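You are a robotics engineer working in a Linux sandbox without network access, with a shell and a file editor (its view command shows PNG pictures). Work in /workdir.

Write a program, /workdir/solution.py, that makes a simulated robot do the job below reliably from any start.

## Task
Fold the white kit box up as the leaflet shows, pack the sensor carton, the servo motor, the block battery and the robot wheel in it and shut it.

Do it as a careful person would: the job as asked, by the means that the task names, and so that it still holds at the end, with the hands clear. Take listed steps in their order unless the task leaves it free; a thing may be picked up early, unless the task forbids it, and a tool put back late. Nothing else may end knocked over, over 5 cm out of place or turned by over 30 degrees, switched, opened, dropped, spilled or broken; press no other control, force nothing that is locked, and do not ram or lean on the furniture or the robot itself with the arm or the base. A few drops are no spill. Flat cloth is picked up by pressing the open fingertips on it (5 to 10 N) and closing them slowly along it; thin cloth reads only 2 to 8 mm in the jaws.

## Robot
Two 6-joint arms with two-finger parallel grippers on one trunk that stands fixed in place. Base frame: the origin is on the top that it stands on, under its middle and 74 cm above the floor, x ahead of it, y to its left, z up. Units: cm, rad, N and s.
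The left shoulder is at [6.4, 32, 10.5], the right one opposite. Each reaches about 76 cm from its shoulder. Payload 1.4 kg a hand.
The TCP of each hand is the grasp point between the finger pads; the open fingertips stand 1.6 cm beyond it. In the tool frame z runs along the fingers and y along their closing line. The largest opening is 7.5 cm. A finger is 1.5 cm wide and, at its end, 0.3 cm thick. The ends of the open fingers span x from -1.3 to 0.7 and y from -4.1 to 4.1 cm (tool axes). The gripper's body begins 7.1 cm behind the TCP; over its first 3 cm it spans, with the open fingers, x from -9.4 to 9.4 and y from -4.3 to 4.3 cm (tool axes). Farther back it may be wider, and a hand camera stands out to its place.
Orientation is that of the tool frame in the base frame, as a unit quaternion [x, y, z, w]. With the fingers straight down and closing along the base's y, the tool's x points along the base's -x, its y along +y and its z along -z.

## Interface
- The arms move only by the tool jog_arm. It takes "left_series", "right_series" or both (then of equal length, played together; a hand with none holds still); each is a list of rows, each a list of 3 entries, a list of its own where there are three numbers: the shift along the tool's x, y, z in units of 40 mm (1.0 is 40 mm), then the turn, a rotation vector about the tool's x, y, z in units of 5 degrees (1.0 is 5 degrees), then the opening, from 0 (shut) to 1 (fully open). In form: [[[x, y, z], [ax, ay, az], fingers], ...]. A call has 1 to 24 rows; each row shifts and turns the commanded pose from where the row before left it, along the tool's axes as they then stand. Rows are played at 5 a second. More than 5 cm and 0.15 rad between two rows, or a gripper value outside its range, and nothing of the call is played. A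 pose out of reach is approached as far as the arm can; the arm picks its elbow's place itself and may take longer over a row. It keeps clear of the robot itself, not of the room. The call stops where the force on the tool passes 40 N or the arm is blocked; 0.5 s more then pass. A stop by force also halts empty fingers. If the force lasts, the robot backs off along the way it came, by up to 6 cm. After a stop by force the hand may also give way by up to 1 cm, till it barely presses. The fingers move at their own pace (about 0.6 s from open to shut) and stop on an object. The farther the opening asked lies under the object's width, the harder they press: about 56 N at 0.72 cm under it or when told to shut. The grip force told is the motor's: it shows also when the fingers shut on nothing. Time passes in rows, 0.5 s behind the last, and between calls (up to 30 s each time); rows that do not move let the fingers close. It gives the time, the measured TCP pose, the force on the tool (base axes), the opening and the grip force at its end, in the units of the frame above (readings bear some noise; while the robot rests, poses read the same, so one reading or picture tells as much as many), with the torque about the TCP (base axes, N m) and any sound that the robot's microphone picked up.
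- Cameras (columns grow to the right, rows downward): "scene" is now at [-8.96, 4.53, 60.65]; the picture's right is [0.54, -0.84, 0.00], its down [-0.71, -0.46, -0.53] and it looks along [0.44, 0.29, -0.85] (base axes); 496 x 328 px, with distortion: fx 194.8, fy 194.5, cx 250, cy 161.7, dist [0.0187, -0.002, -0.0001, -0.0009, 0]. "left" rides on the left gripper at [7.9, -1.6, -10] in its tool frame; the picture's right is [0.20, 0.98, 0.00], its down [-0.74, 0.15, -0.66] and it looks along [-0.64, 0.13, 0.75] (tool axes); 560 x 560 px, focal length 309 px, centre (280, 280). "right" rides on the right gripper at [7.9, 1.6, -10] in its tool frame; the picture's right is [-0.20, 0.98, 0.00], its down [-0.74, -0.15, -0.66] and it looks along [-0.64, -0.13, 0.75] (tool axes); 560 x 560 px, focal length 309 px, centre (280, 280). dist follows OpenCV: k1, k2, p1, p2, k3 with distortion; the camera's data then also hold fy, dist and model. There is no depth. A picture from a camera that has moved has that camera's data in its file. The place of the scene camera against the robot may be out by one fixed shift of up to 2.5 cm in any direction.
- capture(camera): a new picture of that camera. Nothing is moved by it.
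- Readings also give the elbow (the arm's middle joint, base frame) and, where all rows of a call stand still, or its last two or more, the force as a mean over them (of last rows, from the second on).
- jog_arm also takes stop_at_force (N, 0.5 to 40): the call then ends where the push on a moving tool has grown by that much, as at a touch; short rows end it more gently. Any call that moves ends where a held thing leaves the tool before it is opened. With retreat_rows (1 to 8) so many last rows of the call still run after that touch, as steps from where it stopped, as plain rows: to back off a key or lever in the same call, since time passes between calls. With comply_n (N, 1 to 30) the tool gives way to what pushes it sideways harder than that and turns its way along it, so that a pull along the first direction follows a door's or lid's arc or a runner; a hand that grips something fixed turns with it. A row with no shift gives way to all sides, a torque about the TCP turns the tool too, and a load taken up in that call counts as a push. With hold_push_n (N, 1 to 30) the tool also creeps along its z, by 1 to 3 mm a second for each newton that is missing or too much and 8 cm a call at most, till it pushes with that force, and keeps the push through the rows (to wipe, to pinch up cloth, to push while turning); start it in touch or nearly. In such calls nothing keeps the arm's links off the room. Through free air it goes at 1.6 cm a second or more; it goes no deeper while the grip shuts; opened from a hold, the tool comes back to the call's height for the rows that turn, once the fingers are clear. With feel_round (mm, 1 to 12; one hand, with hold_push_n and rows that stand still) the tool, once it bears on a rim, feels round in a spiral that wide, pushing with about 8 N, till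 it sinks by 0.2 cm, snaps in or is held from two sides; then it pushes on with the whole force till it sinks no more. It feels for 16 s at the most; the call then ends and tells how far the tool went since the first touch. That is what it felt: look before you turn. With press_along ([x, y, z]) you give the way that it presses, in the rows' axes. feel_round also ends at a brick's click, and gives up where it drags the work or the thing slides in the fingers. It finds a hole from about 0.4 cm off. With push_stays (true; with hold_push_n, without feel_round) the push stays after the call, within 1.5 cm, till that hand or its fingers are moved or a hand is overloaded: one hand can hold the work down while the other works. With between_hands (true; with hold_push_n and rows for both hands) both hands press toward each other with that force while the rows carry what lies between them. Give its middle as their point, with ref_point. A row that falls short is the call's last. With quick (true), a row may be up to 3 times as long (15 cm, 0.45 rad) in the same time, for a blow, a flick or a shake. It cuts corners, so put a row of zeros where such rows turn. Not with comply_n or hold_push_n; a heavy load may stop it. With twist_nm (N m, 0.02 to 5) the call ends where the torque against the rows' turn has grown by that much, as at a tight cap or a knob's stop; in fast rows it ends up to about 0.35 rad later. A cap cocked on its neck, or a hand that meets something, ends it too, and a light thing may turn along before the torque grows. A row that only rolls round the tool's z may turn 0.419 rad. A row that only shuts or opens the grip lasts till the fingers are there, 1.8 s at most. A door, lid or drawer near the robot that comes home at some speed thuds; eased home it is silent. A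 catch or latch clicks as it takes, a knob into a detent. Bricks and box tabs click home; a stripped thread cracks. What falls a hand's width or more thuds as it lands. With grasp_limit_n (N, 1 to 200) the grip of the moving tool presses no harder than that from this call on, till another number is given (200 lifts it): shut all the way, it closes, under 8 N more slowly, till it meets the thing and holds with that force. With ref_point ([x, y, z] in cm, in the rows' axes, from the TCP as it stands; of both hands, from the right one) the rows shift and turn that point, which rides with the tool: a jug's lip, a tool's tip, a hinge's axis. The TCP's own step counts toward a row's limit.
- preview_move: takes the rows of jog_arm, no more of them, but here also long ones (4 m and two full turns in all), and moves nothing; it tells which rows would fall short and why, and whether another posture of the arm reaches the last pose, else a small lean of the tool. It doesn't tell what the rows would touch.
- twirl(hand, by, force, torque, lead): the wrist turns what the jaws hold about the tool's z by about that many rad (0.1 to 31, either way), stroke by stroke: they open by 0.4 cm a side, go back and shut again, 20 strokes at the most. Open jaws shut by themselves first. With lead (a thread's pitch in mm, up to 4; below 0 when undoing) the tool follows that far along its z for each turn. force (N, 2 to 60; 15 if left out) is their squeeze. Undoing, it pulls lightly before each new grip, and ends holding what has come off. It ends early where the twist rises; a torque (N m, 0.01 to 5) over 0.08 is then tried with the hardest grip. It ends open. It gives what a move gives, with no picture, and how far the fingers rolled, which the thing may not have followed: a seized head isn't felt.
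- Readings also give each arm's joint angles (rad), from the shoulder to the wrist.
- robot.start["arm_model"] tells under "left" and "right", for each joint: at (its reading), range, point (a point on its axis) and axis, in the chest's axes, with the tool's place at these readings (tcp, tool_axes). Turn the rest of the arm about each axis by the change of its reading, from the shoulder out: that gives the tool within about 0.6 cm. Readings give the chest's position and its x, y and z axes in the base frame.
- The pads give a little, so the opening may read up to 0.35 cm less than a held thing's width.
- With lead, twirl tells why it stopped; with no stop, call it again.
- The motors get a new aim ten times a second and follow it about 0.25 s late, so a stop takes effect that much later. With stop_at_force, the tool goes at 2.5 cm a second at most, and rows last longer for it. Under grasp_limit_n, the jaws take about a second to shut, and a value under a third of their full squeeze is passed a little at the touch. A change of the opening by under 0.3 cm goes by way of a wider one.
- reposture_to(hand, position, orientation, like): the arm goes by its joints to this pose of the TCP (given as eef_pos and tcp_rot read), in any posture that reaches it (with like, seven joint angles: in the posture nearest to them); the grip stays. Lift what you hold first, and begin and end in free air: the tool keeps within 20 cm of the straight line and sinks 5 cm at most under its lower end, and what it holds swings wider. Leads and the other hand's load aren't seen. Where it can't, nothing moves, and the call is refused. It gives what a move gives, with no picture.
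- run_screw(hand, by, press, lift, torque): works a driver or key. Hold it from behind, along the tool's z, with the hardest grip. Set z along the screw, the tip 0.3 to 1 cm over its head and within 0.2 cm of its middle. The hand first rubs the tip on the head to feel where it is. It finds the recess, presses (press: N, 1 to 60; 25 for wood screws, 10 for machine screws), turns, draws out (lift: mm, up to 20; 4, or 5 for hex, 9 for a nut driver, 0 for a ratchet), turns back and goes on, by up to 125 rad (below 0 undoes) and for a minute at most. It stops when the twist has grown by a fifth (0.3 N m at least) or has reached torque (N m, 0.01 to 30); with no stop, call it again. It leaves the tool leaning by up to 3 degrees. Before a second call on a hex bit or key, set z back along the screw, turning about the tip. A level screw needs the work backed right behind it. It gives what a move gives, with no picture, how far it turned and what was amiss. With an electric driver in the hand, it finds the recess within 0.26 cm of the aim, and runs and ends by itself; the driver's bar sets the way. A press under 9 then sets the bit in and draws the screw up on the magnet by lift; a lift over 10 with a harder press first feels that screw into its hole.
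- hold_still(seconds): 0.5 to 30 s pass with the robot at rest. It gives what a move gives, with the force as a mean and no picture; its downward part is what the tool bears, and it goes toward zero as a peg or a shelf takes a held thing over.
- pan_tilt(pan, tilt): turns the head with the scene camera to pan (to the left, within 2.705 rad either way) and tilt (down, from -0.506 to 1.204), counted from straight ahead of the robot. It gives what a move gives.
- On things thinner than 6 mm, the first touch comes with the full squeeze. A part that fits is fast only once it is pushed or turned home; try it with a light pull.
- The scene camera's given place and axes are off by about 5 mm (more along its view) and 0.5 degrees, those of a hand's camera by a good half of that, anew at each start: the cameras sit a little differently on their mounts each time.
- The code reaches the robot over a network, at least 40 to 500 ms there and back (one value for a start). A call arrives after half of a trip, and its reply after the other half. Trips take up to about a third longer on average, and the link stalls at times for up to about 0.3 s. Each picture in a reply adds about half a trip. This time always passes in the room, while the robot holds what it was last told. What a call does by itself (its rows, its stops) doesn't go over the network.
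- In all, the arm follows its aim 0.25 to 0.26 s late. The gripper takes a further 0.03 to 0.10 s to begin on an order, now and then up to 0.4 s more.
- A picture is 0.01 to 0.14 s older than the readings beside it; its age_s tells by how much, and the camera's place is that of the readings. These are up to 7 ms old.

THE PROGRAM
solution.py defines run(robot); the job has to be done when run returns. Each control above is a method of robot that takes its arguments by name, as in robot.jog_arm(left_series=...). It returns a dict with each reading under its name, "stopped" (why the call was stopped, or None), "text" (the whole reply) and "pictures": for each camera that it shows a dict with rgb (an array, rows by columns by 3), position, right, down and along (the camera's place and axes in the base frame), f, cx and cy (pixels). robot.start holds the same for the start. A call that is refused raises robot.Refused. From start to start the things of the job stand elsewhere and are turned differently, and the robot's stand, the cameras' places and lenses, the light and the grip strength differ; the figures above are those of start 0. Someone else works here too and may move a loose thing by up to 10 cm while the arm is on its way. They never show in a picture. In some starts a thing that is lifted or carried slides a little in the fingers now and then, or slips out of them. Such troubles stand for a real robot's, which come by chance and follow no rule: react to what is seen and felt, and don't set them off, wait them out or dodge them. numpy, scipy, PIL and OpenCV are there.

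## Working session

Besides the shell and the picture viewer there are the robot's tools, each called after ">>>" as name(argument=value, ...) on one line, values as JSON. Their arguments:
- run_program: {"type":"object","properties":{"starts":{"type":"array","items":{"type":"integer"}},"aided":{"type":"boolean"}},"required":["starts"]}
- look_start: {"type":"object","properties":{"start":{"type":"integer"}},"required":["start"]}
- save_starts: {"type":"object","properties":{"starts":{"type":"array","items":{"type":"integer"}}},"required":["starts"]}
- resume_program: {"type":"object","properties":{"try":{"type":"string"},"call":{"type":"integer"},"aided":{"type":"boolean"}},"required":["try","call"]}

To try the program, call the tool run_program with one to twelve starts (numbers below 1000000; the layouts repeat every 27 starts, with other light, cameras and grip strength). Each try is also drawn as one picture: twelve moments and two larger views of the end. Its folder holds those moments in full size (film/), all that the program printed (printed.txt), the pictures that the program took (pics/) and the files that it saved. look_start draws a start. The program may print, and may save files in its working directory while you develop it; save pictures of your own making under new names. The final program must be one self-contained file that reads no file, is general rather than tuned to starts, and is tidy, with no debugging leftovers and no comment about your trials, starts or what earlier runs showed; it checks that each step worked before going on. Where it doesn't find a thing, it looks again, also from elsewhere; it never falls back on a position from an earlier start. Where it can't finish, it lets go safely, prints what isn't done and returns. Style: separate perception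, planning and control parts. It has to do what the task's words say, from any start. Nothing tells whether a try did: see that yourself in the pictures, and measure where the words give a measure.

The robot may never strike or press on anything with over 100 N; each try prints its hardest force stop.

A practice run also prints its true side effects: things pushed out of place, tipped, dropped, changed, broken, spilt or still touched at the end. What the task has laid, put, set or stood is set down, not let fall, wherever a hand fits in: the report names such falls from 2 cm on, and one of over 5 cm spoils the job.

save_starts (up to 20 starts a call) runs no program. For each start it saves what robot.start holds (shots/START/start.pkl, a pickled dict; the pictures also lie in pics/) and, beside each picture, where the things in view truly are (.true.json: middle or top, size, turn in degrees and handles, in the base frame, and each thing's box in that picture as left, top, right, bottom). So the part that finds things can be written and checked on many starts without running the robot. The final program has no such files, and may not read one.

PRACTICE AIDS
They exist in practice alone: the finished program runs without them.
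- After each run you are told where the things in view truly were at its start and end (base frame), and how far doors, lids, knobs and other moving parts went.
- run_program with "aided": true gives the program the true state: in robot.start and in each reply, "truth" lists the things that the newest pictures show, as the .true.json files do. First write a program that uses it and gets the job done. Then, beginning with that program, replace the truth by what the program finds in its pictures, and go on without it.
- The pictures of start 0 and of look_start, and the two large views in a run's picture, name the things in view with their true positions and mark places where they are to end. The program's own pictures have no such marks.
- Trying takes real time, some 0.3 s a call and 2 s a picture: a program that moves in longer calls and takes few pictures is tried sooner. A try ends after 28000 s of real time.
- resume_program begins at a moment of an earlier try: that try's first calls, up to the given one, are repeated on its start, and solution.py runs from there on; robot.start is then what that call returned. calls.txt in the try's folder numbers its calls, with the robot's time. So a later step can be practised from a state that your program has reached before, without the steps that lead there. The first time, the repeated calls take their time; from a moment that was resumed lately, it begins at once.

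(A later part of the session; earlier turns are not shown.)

```bash
cd /workdir; python3 - <<'E'
s=open('src/c_shapes.py').read()
s=s.replace("""        turns = (0, 20, 45, 70, 95) if end < 130 else (0, -20, -45, -70) if angles[name] > 40 else (0, 15, -15)
""","""        self.facing = self.mirror * X
""").replace("for blades in turns for lean in leans((-10, 5, 20), (-15, 0, 15), X)]","for blades in (0, 15, -15) for lean in leans((-10, 5, 20), (-15, 0, 15), X)]")
s=s.replace("        self.states, self.near = [self.angles], np.zeros(3)","        self.states, self.near, self.facing = [self.angles], np.zeros(3), np.zeros(3)")
s=s.replace("        self.anchor = np.array([*crease, CARD]) - self.inset * self.out\n","        self.anchor = self.near = np.array([*crease, CARD]) - self.inset * self.out\n        self.backed = [self.anchor + (self.inset + self.length + 1) * self.out]\n")
s=s.replace("    hold_on, hold_force, options = (), 14, ()\n","    hold_on, hold_force, options, backed = (), 14, (), ()\n")
s+='''

class Slide(Task):
    """Takes a wall between the fingers and slides the box through these poses, given in its own present frame."""

    def __init__(self, angles, poses):
        super().__init__(angles)
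        self.poses, self.still = poses, {}
        walls = [name for name in (('side', 1), ('side', -1), 'front wall') if angles[name] > 60]
        self.options = [(abs(lean) / 40 + 0.2 * (name != 'front wall'), (name, blades, lean))
                        for name in walls for blades in (1, -1) for lean in (-30, -15, 0, 15, 30)]

    def legs(self, name, blades, lean):
        along, middle = (Y, (HALF_LENGTH - 0.35) * X) if name == 'front wall' else (X, name[1] * (HALF_WIDTH + 0.1) * Y)
        grip = Stop(middle + 2.4 * Z - blades * along, hanging(blades * along, lean * along), 0.0)
        way = [grip.seen_from(np.array([u, v, 0.2]), turn(Z, yaw)) for u, v, yaw in self.poses]
        ready, down = grip.but(opening=4.0), way[-1].shifted(-0.2 * Z)
        free = down.but(opening=3.5)
        return [[from_above(ready, 7), ready], [grip, grip], through([grip] + way, 1.5, 0.08) + [down], [free, free, from_above(free, 7)]]
'''
open('src/c_shapes.py','w').write(s)

s=open('src/c_plan.py').read()
s=s.replace("self.estimate, self.solids, self.walls, self.table = estimate, {}, np.zeros((0, 3)), None","self.estimate, self.solids, self.walls, self.table_edges = estimate, {}, [], []")
s=s.replace('''    def on_table(self, points, margin):
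        return np.ones(len(points), bool) if self.table is None else self.table(points, margin)
''','''    def table_margin(self, points):
        return np.min([points[..., :2] @ edge[:2] + edge[2] for edge in self.table_edges] + [0 * points[..., 0] + 50], 0)

    def card_room(self, points):
        """Room for card at these points toward the things that stand about, and toward the robot's feet."""
        things = [points[..., :2] @ wall[:2] + wall[2] for wall in self.walls] + [solid.distance(points) for solid in self.solids.values()]
        feet = [np.linalg.norm(points[..., :2] - foot[:2], axis=-1) - 5 for foot in (0 * X, shoulder('left'), shoulder('right'))]
        return np.min(things + [0 * points[..., 0] + 50], 0), np.min(feet, 0)
''')
s=s.replace("from scipy","from scipy")
open('src/c_plan.py','w').write(s)
s=open('src/a_geometry.py').read()
s=s.replace("import functools\n","import copy\nimport functools\n").replace("from scipy.sparse.csgraph","from scipy.sparse import coo_matrix\nfrom scipy.sparse.csgraph")
open('src/a_geometry.py','w').write(s)

s=open('src/c_zplanner.py').read()
s=s.replace("spots[self.room.on_table(self.estimate.origin + spots @ self.estimate.heading.T, 1.5)]","spots[self.room.table_margin(self.estimate.origin + spots @ self.estimate.heading.T) > 2.5]")
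s=s.replace('''        ways = self.ways(task.paths, task.still, hands)
''','''        if any(self.room.table_margin(self.estimate.origin + self.estimate.heading @ point) < 1.5 for point in task.backed):
            return -np.inf, None
        ways = self.ways(task.paths, task.still, hands)
''')
s+='''
    def worth_at(self, pose, tasks):
        """How well each of these tasks goes with the box at this pose, up to the first that does not go."""
        estimate = copy.copy(self.estimate)
        estimate.x = np.r_[estimate.x[:36], pose]
        planner, worths = copy.copy(self), []
        planner.estimate, planner.room = estimate, copy.copy(self.room)
        planner.room.estimate = estimate
        for task in tasks:
            worth = planner.choose(task)[0] - self.ENOUGH * bool(task.hold_on)
            if worth < task.least_worth:
                break
            worths.append(worth)
        return worths


class Moves:
    """The poses on the table to which the box can be slid from where it is, and the ways there."""

    AXES = np.arange(12, 39, 2), np.arange(-34, 35, 2), np.radians(np.arange(0, 360, 10))
    SWEET_SPOT = np.array([26, 0])

    def __init__(self, estimate, room):
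        self.room, self.now, self.poses = room, estimate.x[36:].copy(), np.stack(np.meshgrid(*self.AXES, indexing='ij'), -1).reshape(-1, 3)
        placed = fold(estimate.angles)
        rim = np.vstack([np.linspace(panel.outline, np.roll(panel.outline, 1, 0), 4)[1:].reshape(-1, 2) @ placed[name][0][:, :2].T + placed[name][1]
                         for name, panel in PANELS.items()])
        rim = rim[np.unique((rim / [2, 2, 6]).round(), axis=0, return_index=True)[1]]
        things, feet = (gaps.min(-1) for gaps in room.card_room(self.placed(rim)))
        self.footing = room.table_margin(self.placed(PANELS['bottom'].outline @ np.eye(2, 3))).min(-1)
        self.free = (things > 2) & (feet > 0.5) & (self.footing > 1)
        toll = 1 + 15 * np.maximum(2 - things, 0) + 2 * np.maximum(1.5 - feet, 0) + 2 * np.maximum(-1 - self.footing, 0)
        toll += np.maximum(np.hypot(self.poses[:, 0] - 24, self.poses[:, 1] / 2.2) - 9, 0) / 2
        index = np.arange(len(self.poses)).reshape([len(axis) for axis in self.AXES])
        links = []
        for step in itertools.product((-1, 0, 1), repeat=3):
            a, b = index.ravel(), np.roll(index, step, (0, 1, 2)).ravel()
            length = self.apart(self.poses[a], self.poses[b])
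            links.append(np.c_[length * (toll[a] + toll[b]) / 2, a, b][length < 5])
        cost, a, b = np.vstack(links).T
        self.cost, self.before = dijkstra(coo_matrix((cost, (a.astype(int), b.astype(int)))), return_predecessors=True,
                                          indices=self.apart(self.poses, self.now).argmin())

    @staticmethod
    def apart(a, b):
        return np.hypot(np.linalg.norm((a - b)[..., :2], axis=-1), 24 * np.sin((a - b)[..., 2] / 2))

    def placed(self, points):
        return points @ np.swapaxes(turn(Z, self.poses[:, 2]), 1, 2) + (self.poses * [1, 1, 0])[:, None]

    def promising(self, tasks):
        """Well spread poses, those first that bring the work between the arms at the least effort."""
        work = self.placed(np.mean([task.near for task in tasks], 0)[None])[:, 0, :2]
        facing = turn(Z, self.poses[:, 2]) @ np.mean([task.facing for task in tasks], 0)
        cost = np.linalg.norm((work - self.SWEET_SPOT) / [4, 8], axis=1) - 2 * facing[:, 0] + self.cost / 60
        backed = [point for task in tasks for point in task.backed]
        cost[~self.free | (self.room.table_margin(self.placed(np.array([0 * X] + backed))).min(1) < 2.5)] = np.inf
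        while np.isfinite(cost.min()):
            best = cost.argmin()
            yield best
            distance = self.apart(self.poses, self.poses[best])
            cost += np.where(distance < 3, np.inf, 1.5 * np.exp(-(distance / 7) ** 2))

    def way_to(self, goal):
        """The poses on the way to a goal, in the box's present frame."""
        nodes = [goal]
        while self.before[nodes[-1]] >= 0:
            nodes.append(self.before[nodes[-1]])
        way = np.vstack([self.now, self.poses[nodes[-2::-1] or [goal]]]) - self.now
        way[:, 2] = np.unwrap(way[:, 2])
        way[1:-1] = (way[:-2] + way[1:-1] + way[2:]) / 3
        return way[1:] @ turn(Z, self.now[2])
'''
open('src/c_zplanner.py','w').write(s)
s=open('src/c_shapes.py').read()
s=s.replace("    hold_on, hold_force, options, backed = (), 14, (), ()\n","    hold_on, hold_force, options, backed, least_worth = (), 14, (), (), -0.8\n")
open('src/c_shapes.py','w').write(s)

s=open('src/e_job.py').read()
s=s.replace('''    # --- folding ---
''','''    def slide(self, way):
        """Slides the box along a way, or along as much of it as one grip allows."""
        for count in np.unique(np.linspace(len(way), 1, 7).astype(int))[::-1]:
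            task = Slide(self.angles, way[:count])
            if self.planner.choose(task)[0] > -0.3:
                break
        hand, (grip, carry, leave) = self.begin(task)
        self.follow(hand, grip, 40)
        self.note('gripped', hand)
        self.follow(hand, carry)
        self.follow(hand, leave, 200)
        self.estimate.x[36:] += self.estimate.heading @ task.poses[-1]
        self.estimate.box_may_have_moved(0.6, 0.04)
        self.look(hand)
        self.note('slid', hand)

    def make_room(self, tasks):
        """Slides the box to where the first of these tasks, and as many as can be of the next ones, can be done."""
        if self.planner.worth_at(self.estimate.x[36:], tasks[:1]):
            return
        moves, best = Moves(self.estimate, self.room), (0, None)
        for tried, node in enumerate(itertools.islice(moves.promising(tasks), 60)):
            worths = self.planner.worth_at(moves.poses[node], tasks)
            merit = len(worths) + min(worths, default=0) / 2
            best = max(best, (merit, node), key=lambda pair: pair[0])
            if best[0] > len(tasks) + 0.25 - tried / 15 and best[1] is not None:
                break
        goal = best[1]
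        self.note('goal %s %.1f %d' % (goal and moves.poses[goal] * [1, 1, 57.3], best[0], tried))
        if goal is None:
            raise Failed('there is no place on the table where the hands reach it')
        for _ in range(6):
            self.slide(moves.way_to(goal))
            moves = Moves(self.estimate, self.room)
            if moves.apart(moves.now, moves.poses[goal]) < 1.5:
                return

    # --- folding ---
''')
open('src/e_job.py','w').write(s)
s=open('dev/harness.py').read()
s=s.replace("self.room.walls = np.array([[0, -1, 45.]])","self.room.walls = np.array([[0, -1, 45.]]); self.room.table_edges = np.array([[-1, 0, 47.]])")
open('dev/harness.py','w').write(s)
E
cat > /tmp/a.py <<'E'
exec(open('tools/map.py').read().split("if __name__")[0])
class D: pass
d=D(); E=Estimate(); d.room=Room(E); P=d.planner=Planner(E,d.room); T=tasks('lid')
for pose in ((23,12,90),(20,10,120)):
  E.x[36:]=[*pose[:2],np.radians(pose[2])]; print(pose,len(P.ways(T['BW'].paths,T['BW'].still)),[len(P.holds(h,T['BW'])[0]) for h in HANDS]); why(d,T['BW'],2)
E
python3 /tmp/a.py
```

```text
(23, 12, 90) 28 [0, 0]
2.2 right (135, -4, 28, 18) [(3.5, 10), (3.3, 1), (7.1, 1), (2.2, 2)] 16 [0.9  0.1  1.9  0.56 1.52 1.7 ]
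2.2 right (135, 0, 28, 18) [(2.7, 10), (3.3, 1), (3.7, 1), (2.2, 2)] 16 [1.   0.01 2.   0.55 1.57 1.79]
(20, 10, 120) 36 [0, 0]
2.2 right (135, -4, 28, 18) [(6.2, 15), (3.3, 1), (13.4, 10), (2.2, 2)] 16 [0.45 0.21 1.71 0.91 1.07 0.79]
2.2 right (135, 0, 28, 18) [(6.4, 15), (3.3, 1), (9.5, 10), (2.2, 2)] 16 [0.44 0.06 1.88 0.9  1.06 0.78]
```

```bash
cd /workdir; ls; wc -l src/*.py dev/*.py mim/*.py tools/*.py; cat src/a_geometry.py
```

```text
__pycache__
dev
exp
last.sh
mim
mk.sh
pics
runs
shots
solution.py
src
start0
tools
view
   197 src/a_geometry.py
   334 src/b_track.py
   185 src/c_plan.py
   282 src/c_shapes.py
   163 src/c_zplanner.py
   114 src/d_control.py
   202 src/e_job.py
   124 dev/ctl.py
   116 dev/harness.py
    59 dev/kin.py
    11 mim/go.py
   166 mim/sim.py
    59 tools/ba.py
    19 tools/keep.py
    16 tools/logs.py
    27 tools/map.py
    14 tools/mont.py
    18 tools/rect.py
     6 tools/resume.py
     3 tools/src.py
  2115 total
"""Folds the kit box, packs the four parts into it and shuts it.

Lengths are in cm, angles of hinges in degrees, other angles in rad. The box frame has u toward the
front wall, v to the left of that and z up, with its origin on the table under the middle of the bottom.
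"""
import copy
import functools
import itertools

import cv2
import numpy as np
from scipy.ndimage import map_coordinates
from scipy.sparse import coo_matrix
from scipy.sparse.csgraph import dijkstra
from scipy.spatial import ConvexHull
from scipy.spatial.transform import Rotation

# ======================================================================================================
# Models: the arms, the hands and the box
# ======================================================================================================

HANDS = ('left', 'right')
SIDE = {'left': 1, 'right': -1}
OTHER = {'left': 'right', 'right': 'left'}
X, Y, Z = np.eye(3)


def unit(v):
    v = np.asarray(v, float)
    return v / (np.linalg.norm(v, axis=-1, keepdims=True) + 1e-12)


def skew(v):
    return np.array([[0, -v[2], v[1]], [v[2], 0, -v[0]], [-v[1], v[0], 0]])


def turn(axis, angle):
    """Rotation matrices about a unit axis, for one angle or an array of them."""
    k, a = skew(axis), np.asarray(angle, float)[..., None, None]
    return np.eye(3) + np.sin(a) * k + (1 - np.cos(a)) * (k @ k)


def from_rotvec(w):
    return cv2.Rodrigues(np.array(w, float))[0]


def to_rotvec(R):
    return Rotation.from_matrix(R).as_rotvec()


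def frame(fingers, closing):
    """The tool's axes for these directions of the fingers and of their closing line."""
    z = unit(fingers)
    y = unit(np.asarray(closing, float) - z * (z @ closing))
    return np.array([skew(y) @ z, y, z]).T


JOINT_MIN = np.array([-2.583, -1.536, 0.035, -1.536, 0.035, -2.059])
JOINT_MAX = np.array([3.019, 2.059, 3.054, 1.536, 3.107, 2.059])
JOINT_STIFFNESS = np.array([80, 80, 80, 10.5, 10.5, 10.5])
JOINT_LAG = np.radians([0.28, 0.55, 0.5, 0.52, 0.52, 0.4])
UPPER_ARM, FOREARM, WRIST = 26.4, np.array([24.5, 0, 6.0]), 7.4
WRIST_TO_TCP = np.array([4.4, 0, 16.63])
FLANGE = turn(Y, np.pi / 2)
FULL_OPENING = 7.5
TIP_Z = 1.6


def shoulder(hand):
    return np.array([6.0, 30.0 * SIDE[hand], 10.5])


def arm_chain(hand, q):
    """Points on the six joint axes, these axes, and the TCP's position and axes."""
    s, q = -SIDE[hand], np.moveaxis(np.asarray(q, float), -1, 0)
    base = turn(Z, s * q[0])
    upper = base @ turn(Y, q[1])
    fore = upper @ turn(Y, q[2] - np.pi / 2)
    link = fore @ turn(Y, q[3])
    wrist = link @ turn(Z, -s * (q[4] - np.pi / 2))
    R = wrist @ turn(X, s * q[5]) @ FLANGE
    points = [shoulder(hand) + 0 * base[..., 0], shoulder(hand) + 2 * base[..., 0]]
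    points.append(points[-1] + UPPER_ARM * upper[..., 2])
    points.append(points[-1] + fore @ FOREARM)
    points += [points[-1] + WRIST * link[..., 0]] * 2
    axes = [s * base[..., 2], base[..., 1], base[..., 1], base[..., 1], -s * link[..., 2], s * wrist[..., 0]]
    return points, axes, points[-1] + R @ WRIST_TO_TCP, R


def forward(hand, q):
    return arm_chain(hand, q)[2:]


def inverse(hand, p, R):
    """Joint angles for TCP poses, and their margin to the nearest limit (negative: out of reach)."""
    s = -SIDE[hand]
    w = p - R @ WRIST_TO_TCP - shoulder(hand)
    azimuth = np.arctan2(w[..., 1], w[..., 0])
    M = turn(Z, -azimuth) @ R @ FLANGE.T
    yaw = np.arcsin(np.clip(M[..., 1, 0], -1, 1))
    pitch = (np.arctan2(-M[..., 2, 0], M[..., 0, 0]) + np.pi / 2) % (2 * np.pi) - np.pi / 2
    N = turn(Z, -yaw) @ turn(Y, -pitch) @ M
    out = np.hypot(w[..., 0], w[..., 1]) - 2 - WRIST * np.cos(pitch)
    up = w[..., 2] + WRIST * np.sin(pitch)
    span, fore = np.hypot(out, up), np.linalg.norm(FOREARM)
    bend = np.arccos(np.clip((span ** 2 - UPPER_ARM ** 2 - fore ** 2) / (2 * UPPER_ARM * fore), -1, 1))
    lift = np.arctan2(out, up) - np.arctan2(fore * np.sin(bend), UPPER_ARM + fore * np.cos(bend))
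    elbow = bend + np.arctan2(FOREARM[2], FOREARM[0])
    q = np.stack([s * azimuth, lift, elbow, pitch - lift - elbow + np.pi / 2, np.pi / 2 - s * yaw,
                  s * np.arctan2(N[..., 2, 1], N[..., 1, 1])], -1)
    margin = np.minimum(np.minimum(q - JOINT_MIN, JOINT_MAX - q).min(-1), (UPPER_ARM + fore - span) / 8)
    return q, margin


def jacobian(hand, q, at):
    """Motion (rows: shift, turn) of the tool at the place `at` for each joint (columns)."""
    points, axes, _, _ = arm_chain(hand, q)
    return np.array([np.r_[np.cross(a, at - p), a] for p, a in zip(points, axes)]).T


def fingertip(finger, opening):
    """The end of a finger (+1 or -1; 0 for the point between them) in the tool frame."""
    return np.array([0.1, finger * opening / 2, TIP_Z])


# Cross-sections of a finger from its tip back: z, x of the back edge, and its thickness.
FINGER_SECTIONS = ((1.6, -0.5, 0.22), (-1.45, -3.8, 0.62), (-3.3, -6.3, 1.45), (-4.4, -9.2, 1.9), (-7.1, -9.4, 2.7))
FINGER_FRONT = 0.7


class Panel:
    """A rigid piece of the blank: its outline lying flat, its hinge and the edges that are cut."""

    def __init__(self, parent, pivot, axis, outline, cuts):
        self.parent, self.outline = parent, np.array(outline, float)
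        self.pivot, self.axis = np.array([*pivot, CARD / 2]), np.array([*axis, 0.0])
        ends = np.roll(self.outline, -1, 0)
        normals = unit((ends - self.outline) @ [[0, -1], [1, 0]])
        self.normals = normals * np.sign(((self.outline - self.outline.mean(0)) * normals).sum(1))[:, None]
        self.cuts = [(self.outline[i], ends[i], self.normals[i]) for i in cuts]


CARD = 0.3
HALF_WIDTH, HALF_LENGTH, WALL = 8.15, 6.66, 4.69


def blank_panels():
    def both(half):
        return half + [(u, -v) for u, v in half[::-1]]

    panels = {
        'bottom': Panel(None, (0, 0), (0, 0), both([(6.66, 8.15), (-6.66, 8.15)]), ()),
        'front wall': Panel('bottom', (6.66, 0), (0, -1), both([(11.35, 8.27), (7.2, 8.27), (6.66, 8.15)]), (0, 4)),
        'wall top': Panel('front wall', (11.35, 0), (0, -1), both([(12.03, 7.85), (11.35, 7.88)]), ()),
        'inner wall': Panel('wall top', (12.03, 0), (0, -1), both([(16.4, 7.55), (12.03, 7.85)]), (0, 2)),
        'back wall': Panel('bottom', (-6.66, 0), (0, 1), both([(-6.66, 8.14), (-11.38, 8.14)]), (0, 2)),
        'lid': Panel('back wall', (-11.38, 0), (0, 1), both([(-11.38, 7.72), (-23.63, 7.72)]), ()),
        'flap': Panel('lid', (-23.63, 0), (0, 1), both([(-23.63, 7.17), (-27.48, 6.08)]), (0, 1, 2)),
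    }
    panels['inner wall'].cuts.append((np.array([16.4, -2.75]), np.array([16.4, 2.75]), X[:2]))
    for s in (1, -1):
        m = np.array([1, s])
        panels['side', s] = Panel('bottom', m * (0, 8.15), (s, 0),
                                  m * [(6.33, 8.15), (6.33, 12.84), (-6.33, 12.84), (-6.33, 8.15)], (1,))
        panels['front ear', s] = Panel(('side', s), m * (6.33, 10), (0, -1), m * [
            (6.33, 8.47), (12.24, 8.47), (12.24, 11.62), (10.25, 12.64), (6.33, 12.64)], range(4))
        panels['back ear', s] = Panel(('side', s), m * (-6.33, 10), (0, 1), m * [
            (-6.33, 8.48), (-11.78, 8.48), (-11.78, 11.62), (-9.78, 12.65), (-6.33, 12.65)], range(4))
        panels['wing', s] = Panel('lid', m * (-17, 7.72), (s, 0), m * [
            (-12.1, 7.72), (-12.2, 8.45), (-12.75, 9.25), (-13.6, 10.0), (-14.8, 10.8), (-16.35, 11.55),
            (-21.45, 11.53), (-22.85, 7.72)], range(7))
        panels['inner wall'].cuts.append((m * (16.72, 2.9), m * (16.72, 6.05), X[:2]))
        panels['bottom'].cuts += [(m * (5.76, 2.58), m * (5.76, 6.32), X[:2]), (m * (6.24, 2.58), m * (6.24, 6.32), -X[:2])]
    return panels


PANELS = blank_panels()
HINGES = [name for name in PANELS if name != 'bottom']


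@functools.lru_cache(maxsize=4096)
def bent(name, angle):
    panel = PANELS[name]
    R = turn(panel.axis, np.radians(angle))
    return R, panel.pivot - R @ panel.pivot


def placement(name, angles):
    """The rotation and the shift that take a panel from the flat blank to its place in the box frame."""
    if name == 'bottom':
        return np.eye(3), np.zeros(3)
    (R, t), (S, u) = placement(PANELS[name].parent, angles), bent(name, float(angles.get(name, 0)))
    return R @ S, t + R @ u


def fold(angles):
    return {name: placement(name, angles) for name in PANELS}
```

```bash
cd /workdir; cat src/b_track.py
```

```text
# ======================================================================================================
# Perception
# ======================================================================================================

class View:
    """A picture with its camera."""

    def __init__(self, picture):
        self.rgb = np.asarray(picture['rgb'])
        self.position = np.array(picture['position'], float)
        self.axes = Rotation.from_matrix(np.column_stack([picture[k] for k in ('right', 'down', 'along')])).as_matrix()
        self.focal = np.array([picture['f'], picture.get('fy', picture['f'])])
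        self.centre = np.array([picture['cx'], picture['cy']])
        self.radial = np.array(picture.get('dist', [0, 0]), float)[:2]
        self.size = np.array(self.rgb.shape[1::-1])
        self.hidden = np.zeros(self.rgb.shape[:2], np.uint8)

    def pixels(self, local):
        """Where points given in the camera's axes show."""
        xy = local[..., :2] / np.maximum(local[..., 2:], 0.5)
        r2 = np.minimum((xy ** 2).sum(-1, keepdims=True), 4)
        return xy * (1 + self.radial[0] * r2 + self.radial[1] * r2 ** 2) * self.focal + self.centre

    def project(self, points):
        return self.pixels((points - self.position) @ self.axes)

    def hide(self, points):
        """Marks the convex hull of these points as hidden by the robot."""
        if ((points - self.position) @ self.axes[:, 2]).min() > 0.5:
            hull = cv2.convexHull(np.clip(self.project(points), -5000, 5000).astype(np.int32))
            cv2.fillConvexPoly(self.hidden, hull, 1)
            cv2.polylines(self.hidden, [hull], True, 1, int(self.size[0] / 40))

    def hide_balls(self, centres, radii):
        local = (centres - self.position) @ self.axes
        for pixel, (x, y, z), radius in zip(self.pixels(local), local, radii):
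            if z > 1 and np.hypot(x, y) < 1.6 * z + radius:
                size = (radius + 0.7) * self.focal[0] * np.sqrt(x * x + y * y + z * z) / z ** 2
                cv2.circle(self.hidden, tuple(int(c) for c in pixel), int(size), 1, -1)

    def sees(self, pixels):
        inside = ((pixels > 3) & (pixels < self.size - 4)).all(-1)
        i = np.clip(pixels, 0, self.size - 1).astype(int)
        return inside & (self.hidden[i[..., 1], i[..., 0]] == 0)


def sample(image, pixels):
    return map_coordinates(image, [pixels[..., 1], pixels[..., 0]], order=1, mode='nearest')


def edge_samples(spacing=0.35):
    """Points along all cut edges of the flat blank: panel index, place, and outward direction."""
    rows = []
    for i, panel in enumerate(PANELS.values()):
        for a, b, normal in panel.cuts:
            n = int(np.linalg.norm(b - a) / spacing)
            rows += [(i, *(a + (b - a) * (k + 0.5) / n), CARD / 2, *normal, 0) for k in range(n)]
    rows = np.array(rows)
    return rows[:, 0].astype(int), rows[:, 1:4], rows[:, 4:]


EDGE_PANEL, EDGE_POINT, EDGE_OUTWARD = edge_samples()


def covered(points, eye, placed):
    """Which points of the box frame lie behind a panel, seen from the eye."""
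    result = np.zeros(len(points), bool)
    for name, (R, t) in placed.items():
        panel, start, end = PANELS[name], (eye - t) @ R, (points - t) @ R
        ray = end - start
        for height in (0, CARD):
            share = (height - start[2]) / np.where(abs(ray[:, 2]) < 1e-9, 1e-9, ray[:, 2])
            hit = start[:2] + share[:, None] * ray[:, :2]
            within = (hit @ panel.normals.T - (panel.outline * panel.normals).sum(1) < 0.05).all(1)
            result |= within & (share > 0) & ((1 - share) * np.linalg.norm(ray, axis=1) > 0.15) & \
                ((abs(end[:, 2] - CARD / 2) > CARD / 2 + 0.01) | (height == CARD * (start[2] > 0)))
    return result


class Edges:
    """The cut edges of the box as a camera at this pose in the box frame should show them."""

    def __init__(self, view, eye, axes, angles):
        placed = fold(angles)
        R = np.array([placed[name][0] for name in PANELS])[EDGE_PANEL]
        t = np.array([placed[name][1] for name in PANELS])[EDGE_PANEL]
        middle = np.einsum('nij,nj->ni', R, EDGE_POINT) + t
        outward = np.einsum('nij,nj->ni', R, EDGE_OUTWARD)
        toward = unit(eye - middle)
        facing = (toward * R[:, :, 2]).sum(1)
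        points = middle + R[:, :, 2] * np.sign(facing)[:, None] * CARD / 2
        local = (points - eye) @ axes
        pixels = view.pixels(local)
        along = unit(view.pixels(local + 0.05 * np.cross(R[:, :, 2], outward) @ axes) - pixels)
        normals = along @ [[0, 1], [-1, 0]]
        normals *= np.sign(((view.pixels(local + 0.05 * outward @ axes) - pixels) * normals).sum(1))[:, None]
        cut_shows = (toward * outward).sum(1) > 0.15
        keep = view.sees(pixels) & (local[:, 2] > 4) & ((abs(facing) > 0.12) | cut_shows) & ~covered(points, eye, placed)
        self.placed, self.view, self.axes = placed, view, axes
        self.panel, self.points, self.local = EDGE_PANEL[keep], points[keep], local[keep]
        self.pixels, self.normals = pixels[keep], normals[keep]
        self.darkens = (cut_shows | ((R[:, 2, 2] > 0.95) & (middle[:, 2] < 1)))[keep]

    def shift(self, motion):
        """How the edges move in the picture as their points move like this in the box frame."""
        return (self.view.pixels(self.local + 1e-3 * motion @ self.axes) - self.pixels) / 1e-3

    def shifts(self, eye, hinges):
        """Picture motion for a shift and a turn of the camera and for each of these hinges."""
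        motions = [-np.broadcast_to(a, self.points.shape) for a in (X, Y, Z)]
        motions += [np.cross(self.points - eye, a) for a in (X, Y, Z)]
        for name in hinges:
            R, t = self.placed[name]
            moved = np.isin(self.panel, CARRIED[name])[:, None]
            motions.append(moved * np.cross(R @ PANELS[name].axis, self.points - R @ PANELS[name].pivot - t) * np.pi / 180)
        return np.stack([self.shift(m) for m in motions], -1)


def carried_by(name):
    return [list(PANELS).index(name)] + [i for k, p in PANELS.items() if p.parent == name for i in carried_by(k)]


CARRIED = {name: carried_by(name) for name in HINGES}


class EdgeFit:
    """Fits the camera's pose in the box frame and some hinge angles to the card's edges in a picture."""

    def __init__(self, view, eye, axes, angles, hinges, covariance):
        self.view, self.eye, self.axes, self.angles, self.hinges = view, eye, axes, angles, hinges
        self.prior, self.prior_weight = covariance, np.linalg.inv(covariance)
        self.image = np.log(view.rgb[..., 2].astype(np.float32) + 25)
        self.sharp = cv2.GaussianBlur(self.image, (0, 0), 0.8)
        self.rng = np.random.default_rng(0)

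    def state(self, x):
        angles = {**self.angles, **{name: self.angles.get(name, 0) + a for name, a in zip(self.hinges, x[6:])}}
        return self.eye + x[:3], from_rotvec(x[3:6]) @ self.axes, angles

    def edges(self, x):
        eye, axes, angles = self.state(x)
        edges = Edges(self.view, eye, axes, angles)
        return edges, edges.shifts(eye, self.hinges)

    def search(self, x, covariance, blur, count, keep):
        """The best few of many random guesses, judged on a blurred picture."""
        edges, shifts = self.edges(x)
        pick = self.rng.permutation(len(edges.pixels))[:160]
        soft = cv2.GaussianBlur(self.image, (0, 0), blur)
        slope = np.dstack([cv2.Sobel(soft, cv2.CV_32F, 1, 0), cv2.Sobel(soft, cv2.CV_32F, 0, 1)]) * blur / 8
        slope[self.view.hidden > 0] = 0
        slope[[0, -1]], slope[:, [0, -1]] = 0, 0
        steps = self.rng.standard_normal((count, len(x))) @ np.linalg.cholesky(covariance).T
        steps[0] = 0
        moved = edges.pixels[pick] + (steps @ shifts[pick].reshape(-1, len(x)).T).reshape(count, -1, 2)
        i = np.clip(moved + 0.5, 0, self.view.size - 1).astype(int)
        fall = -(slope[i[..., 1], i[..., 0]] * edges.normals[pick]).sum(-1)
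        score = np.tanh(np.where(edges.darkens[pick], fall, abs(fall) / 2) / 0.05).sum(1)
        score -= 0.3 * (((x + steps) @ self.prior_weight) * (x + steps)).sum(1)
        chosen = []
        for k in np.argsort(-score)[:200]:
            if len(chosen) < keep and all(np.linalg.norm(moved[k] - moved[j], axis=1).mean() > 2 * blur for j in chosen):
                chosen.append(k)
        return x + steps[chosen]

    def refine(self, x, reaches):
        """Draws each edge to the nearest step in the picture, in ever shorter reaches."""
        for reach in reaches:
            edges, shifts = self.edges(x)
            offsets = np.arange(-reach - 1, reach + 1.01, 0.5)
            values = sample(self.sharp, edges.pixels[:, None] + edges.normals[:, None] * offsets[:, None])
            fall = values[:, :-2] - values[:, 2:]
            fall = np.where(edges.darkens[:, None], fall, abs(fall))
            best = (np.minimum(fall, 0.12 + fall / 8) * np.exp(-0.5 * (offsets[1:-1] / reach) ** 2))[:, 1:-1].argmax(1) + 1
            before, peak, after = (fall[np.arange(len(best)), best + k] for k in (-1, 0, 1))
            found = offsets[best + 1] + 0.25 * np.clip((after - before) / (2 * peak - before - after + 1e-6), -2, 2)
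            strength = np.clip((peak - 0.015) / 0.03, 0, 1)
            J = np.einsum('ni,nik->nk', edges.normals, shifts)
            step = np.zeros(len(x))
            for _ in range(5):
                weight = strength / (1 + ((found - J @ step) / (0.3 * reach)) ** 2) / max(1.5, reach / 3) ** 2
                information = J.T @ (J * weight[:, None]) + self.prior_weight
                step = np.linalg.solve(information, J.T @ (weight * found) - self.prior_weight @ x)
            x = x + step
        matched = (abs(found - J @ step) < 1.0) & (strength > 0.5)
        return dict(x=x, covariance=np.linalg.inv(information), edges=edges, matched=matched,
                    score=matched.sum() - 0.5 * (~matched & edges.darkens).sum() - x @ self.prior_weight @ x)

    def solve(self):
        x = np.zeros(len(self.prior))
        edges, shifts = self.edges(x)
        if len(edges.pixels) < 20:
            return None
        spread = np.sqrt(np.einsum('nik,kl,nil->n', shifts, self.prior, shifts).mean())
        starts, covariance = [x], self.prior * 1.5
        for blur, count in ((6, 8000), (3, 3000)):
            if spread > blur:
                starts = [y for start in starts for y in self.search(start, covariance, blur, count, 5 if len(starts) == 1 else 1)]
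                J = shifts.reshape(-1, len(x))
                covariance = np.linalg.inv(self.prior_weight + 3 * J.T @ J / len(J) / (2 * blur) ** 2)
        fits = [self.refine(start, (8, 6, 4, 3, 2)) for start in starts if len(self.edges(start)[0].pixels) >= 20]
        return max(fits, key=lambda fit: fit['score'], default=None)


class Estimate:
    """A Kalman filter over the errors of both arms and the pose of the box on the table.

    Each arm has 18 errors: its joints' zeros, the seat of its hand and the seat of its base.
    """

    ARM_SPREAD = np.r_[[0.012] * 3, [0.04] * 3, [0.25] * 3, [0.02] * 3, [0.3] * 3, [0.01] * 3]
    PICTURE_SPREAD = np.r_[[0.07] * 3, [0.003] * 3]
    SLOT = {'left': slice(0, 18), 'right': slice(18, 36), 'box': slice(36, 39)}

    def __init__(self):
        self.x = np.zeros(39)
        self.covariance = np.diag(np.r_[self.ARM_SPREAD, self.ARM_SPREAD, 1, 1, 1] ** 2)
        self.camera_seat = {hand: np.zeros(3) for hand in HANDS}
        self.angles = {name: 0.0 for name in HINGES}
        self.angle_spread = {name: 0.0 for name in HINGES}

    @property
    def origin(self):
        return np.array([*self.x[36:38], 0])

    @property
    def heading(self):
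        return turn(Z, self.x[38])

    def place_box(self, pose, shift, twist):
        self.x[36:] = pose
        self.covariance[36:], self.covariance[:, 36:] = 0, 0
        self.box_may_have_moved(shift, twist)

    def box_may_have_moved(self, shift, twist):
        self.covariance[36:, 36:] += np.diag([shift, shift, twist]) ** 2

    def expect(self, name, angle, spread):
        self.angles[name], self.angle_spread[name] = angle, spread

    @staticmethod
    def sensitivity(hand, q, at):
        points, _, _, R = arm_chain(hand, q)
        seat = np.block([[R, -skew(at - points[-1]) @ R], [0 * R, R]])
        base = np.block([[np.eye(3), -skew(at - shoulder(hand) * [1, 1, 0])], [0 * R, np.eye(3)]])
        return np.hstack([jacobian(hand, q, at), seat, base])

    def true_pose(self, hand, q):
        """Where the TCP truly is when the joints read q."""
        x = self.x[self.SLOT[hand]]
        points, _, _, R = arm_chain(hand, q + x[:6])
        wrist, R, lean = points[-1] + R @ x[6:9], R @ from_rotvec(x[9:12]), from_rotvec(x[15:])
        foot = shoulder(hand) * [1, 1, 0]
        return foot + x[12:15] + lean @ (wrist + R @ (WRIST_TO_TCP - self.camera_seat[hand]) - foot), lean @ R

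    def joints_for(self, hand, p, R):
        """The joint readings at which the TCP truly has this pose."""
        x = self.x[self.SLOT[hand]]
        foot, lean = shoulder(hand) * [1, 1, 0], from_rotvec(x[15:])
        wrist = foot + (p - R @ (WRIST_TO_TCP - self.camera_seat[hand]) - foot - x[12:15]) @ lean
        R = lean.T @ R @ from_rotvec(x[9:12]).T
        return inverse(hand, wrist + R @ (WRIST_TO_TCP - x[6:9]), R)[0] - x[:6]

    def correct(self, view, hand, q):
        """Moves the camera of a hand's picture to where it truly is."""
        (p, R), (true_p, true_R) = forward(hand, q), self.true_pose(hand, q)
        view.position = true_p + true_R @ ((view.position - p) @ R + self.camera_seat[hand])
        view.axes = true_R @ R.T @ view.axes

    def observation(self, hand, q, position):
        """How the state moves a hand camera against the box, in the box's axes."""
        H = np.zeros((6, 39))
        H[:, self.SLOT[hand]] = self.sensitivity(hand, q, position)
        H[:2, 36:38], H[:3, 38], H[5, 38] = -np.eye(2), np.cross(position - self.origin, Z), -1
        return np.kron(np.eye(2), self.heading.T) @ H

    def fit_box(self, view, hand, q):
        """Fits the box in a corrected picture and, if it matches, takes in what that tells."""
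        H = self.observation(hand, q, view.position)
        hinges = [name for name in HINGES if self.angle_spread[name] > 0]
        prior = np.diag(np.r_[self.PICTURE_SPREAD, [self.angle_spread[name] for name in hinges]] ** 2)
        prior[:6, :6] += H @ self.covariance @ H.T
        fitter = EdgeFit(view, (view.position - self.origin) @ self.heading, self.heading.T @ view.axes,
                         self.angles, hinges, prior)
        fit = self.last_fit = fitter.solve()
        if fit is None or fit['matched'].sum() < 40 or fit['matched'][fit['edges'].darkens].mean() < 0.6:
            return False
        gain = self.covariance @ H.T @ np.linalg.inv(prior[:6, :6])
        self.x = self.x + gain @ fit['x'][:6]
        self.covariance = self.covariance - gain @ (prior - fit['covariance'])[:6, :6] @ gain.T
        self.angles = fitter.state(fit['x'])[2]
        for name, variance in zip(hinges, np.diag(fit['covariance'])[6:]):
            self.angle_spread[name] = max(np.sqrt(variance), 0.7)
        return True


def hide_own_hand(view, p, R, opening):
    for finger in (1, -1):
        for a, b in zip(FINGER_SECTIONS, FINGER_SECTIONS[1:]):
            corners = [(x, finger * (opening / 2 + y), z) for z, back, thick in (a, b) for x in (FINGER_FRONT, back) for y in (0, thick)]
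            view.hide(p + np.array(corners) @ R.T)
    view.hide(p + np.array(list(itertools.product((-9.4, 0.9), (-5.2, 5.2), (-6.3, -12)))) @ R.T)


# The ends of the open fingers as their outlines show them to the hand's camera, in the tool frame.
OUTLINED_TIPS = np.array([[0.56, -3.96, 1.55], [0.56, 3.96, 1.55]])


def fingertip_pixel(grey, near):
    """The end of the dark finger that points up the picture near this pixel, or None."""
    left, top = (near - [26, 26]).astype(int)
    window = cv2.resize(grey[top:top + 60, left:left + 52], None, fx=4, fy=4, interpolation=cv2.INTER_LINEAR)
    dark, bright = np.percentile(window, 6), np.median(window[:100])
    labels = cv2.connectedComponents((window < (dark + bright) / 2).astype(np.uint8))[1]
    rows, columns = np.nonzero(labels == np.bincount(labels[-1], minlength=2)[1:].argmax() + 1)
    if bright - dark < 35 or len(rows) < 1500 or not 20 < rows.min() < 190:
        return None
    end = np.sort(rows)[20]
    return np.array([left + (columns[(rows > end + 6) & (rows < end + 24)].mean() + 0.5) / 4, top + (end + 0.5) / 4]) - 0.5


def camera_seat_error(grey, view, p, R):
    """How far the hand's camera sits from its stated place, in the tool's axes, judged by the open fingers."""
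    tips = p + OUTLINED_TIPS @ R.T
    stated = view.project(tips)
    seen = [fingertip_pixel(grey, pixel) for pixel in stated]
    if any(pixel is None for pixel in seen):
        return None
    motions = [np.broadcast_to(-a, tips.shape) for a in R.T] + [np.cross(tips - view.position, view.axes[:, 2])]
    J = np.column_stack([(view.project(tips + 1e-3 * m) - stated).ravel() / 1e-3 for m in motions])
    weights = np.diag(1 / np.array([0.3, 0.3, 0.3, 0.006]) ** 2)
    return np.linalg.solve(J.T @ J / 0.25 + weights, J.T @ (np.array(seen) - stated).ravel() / 0.25)[:3]
```

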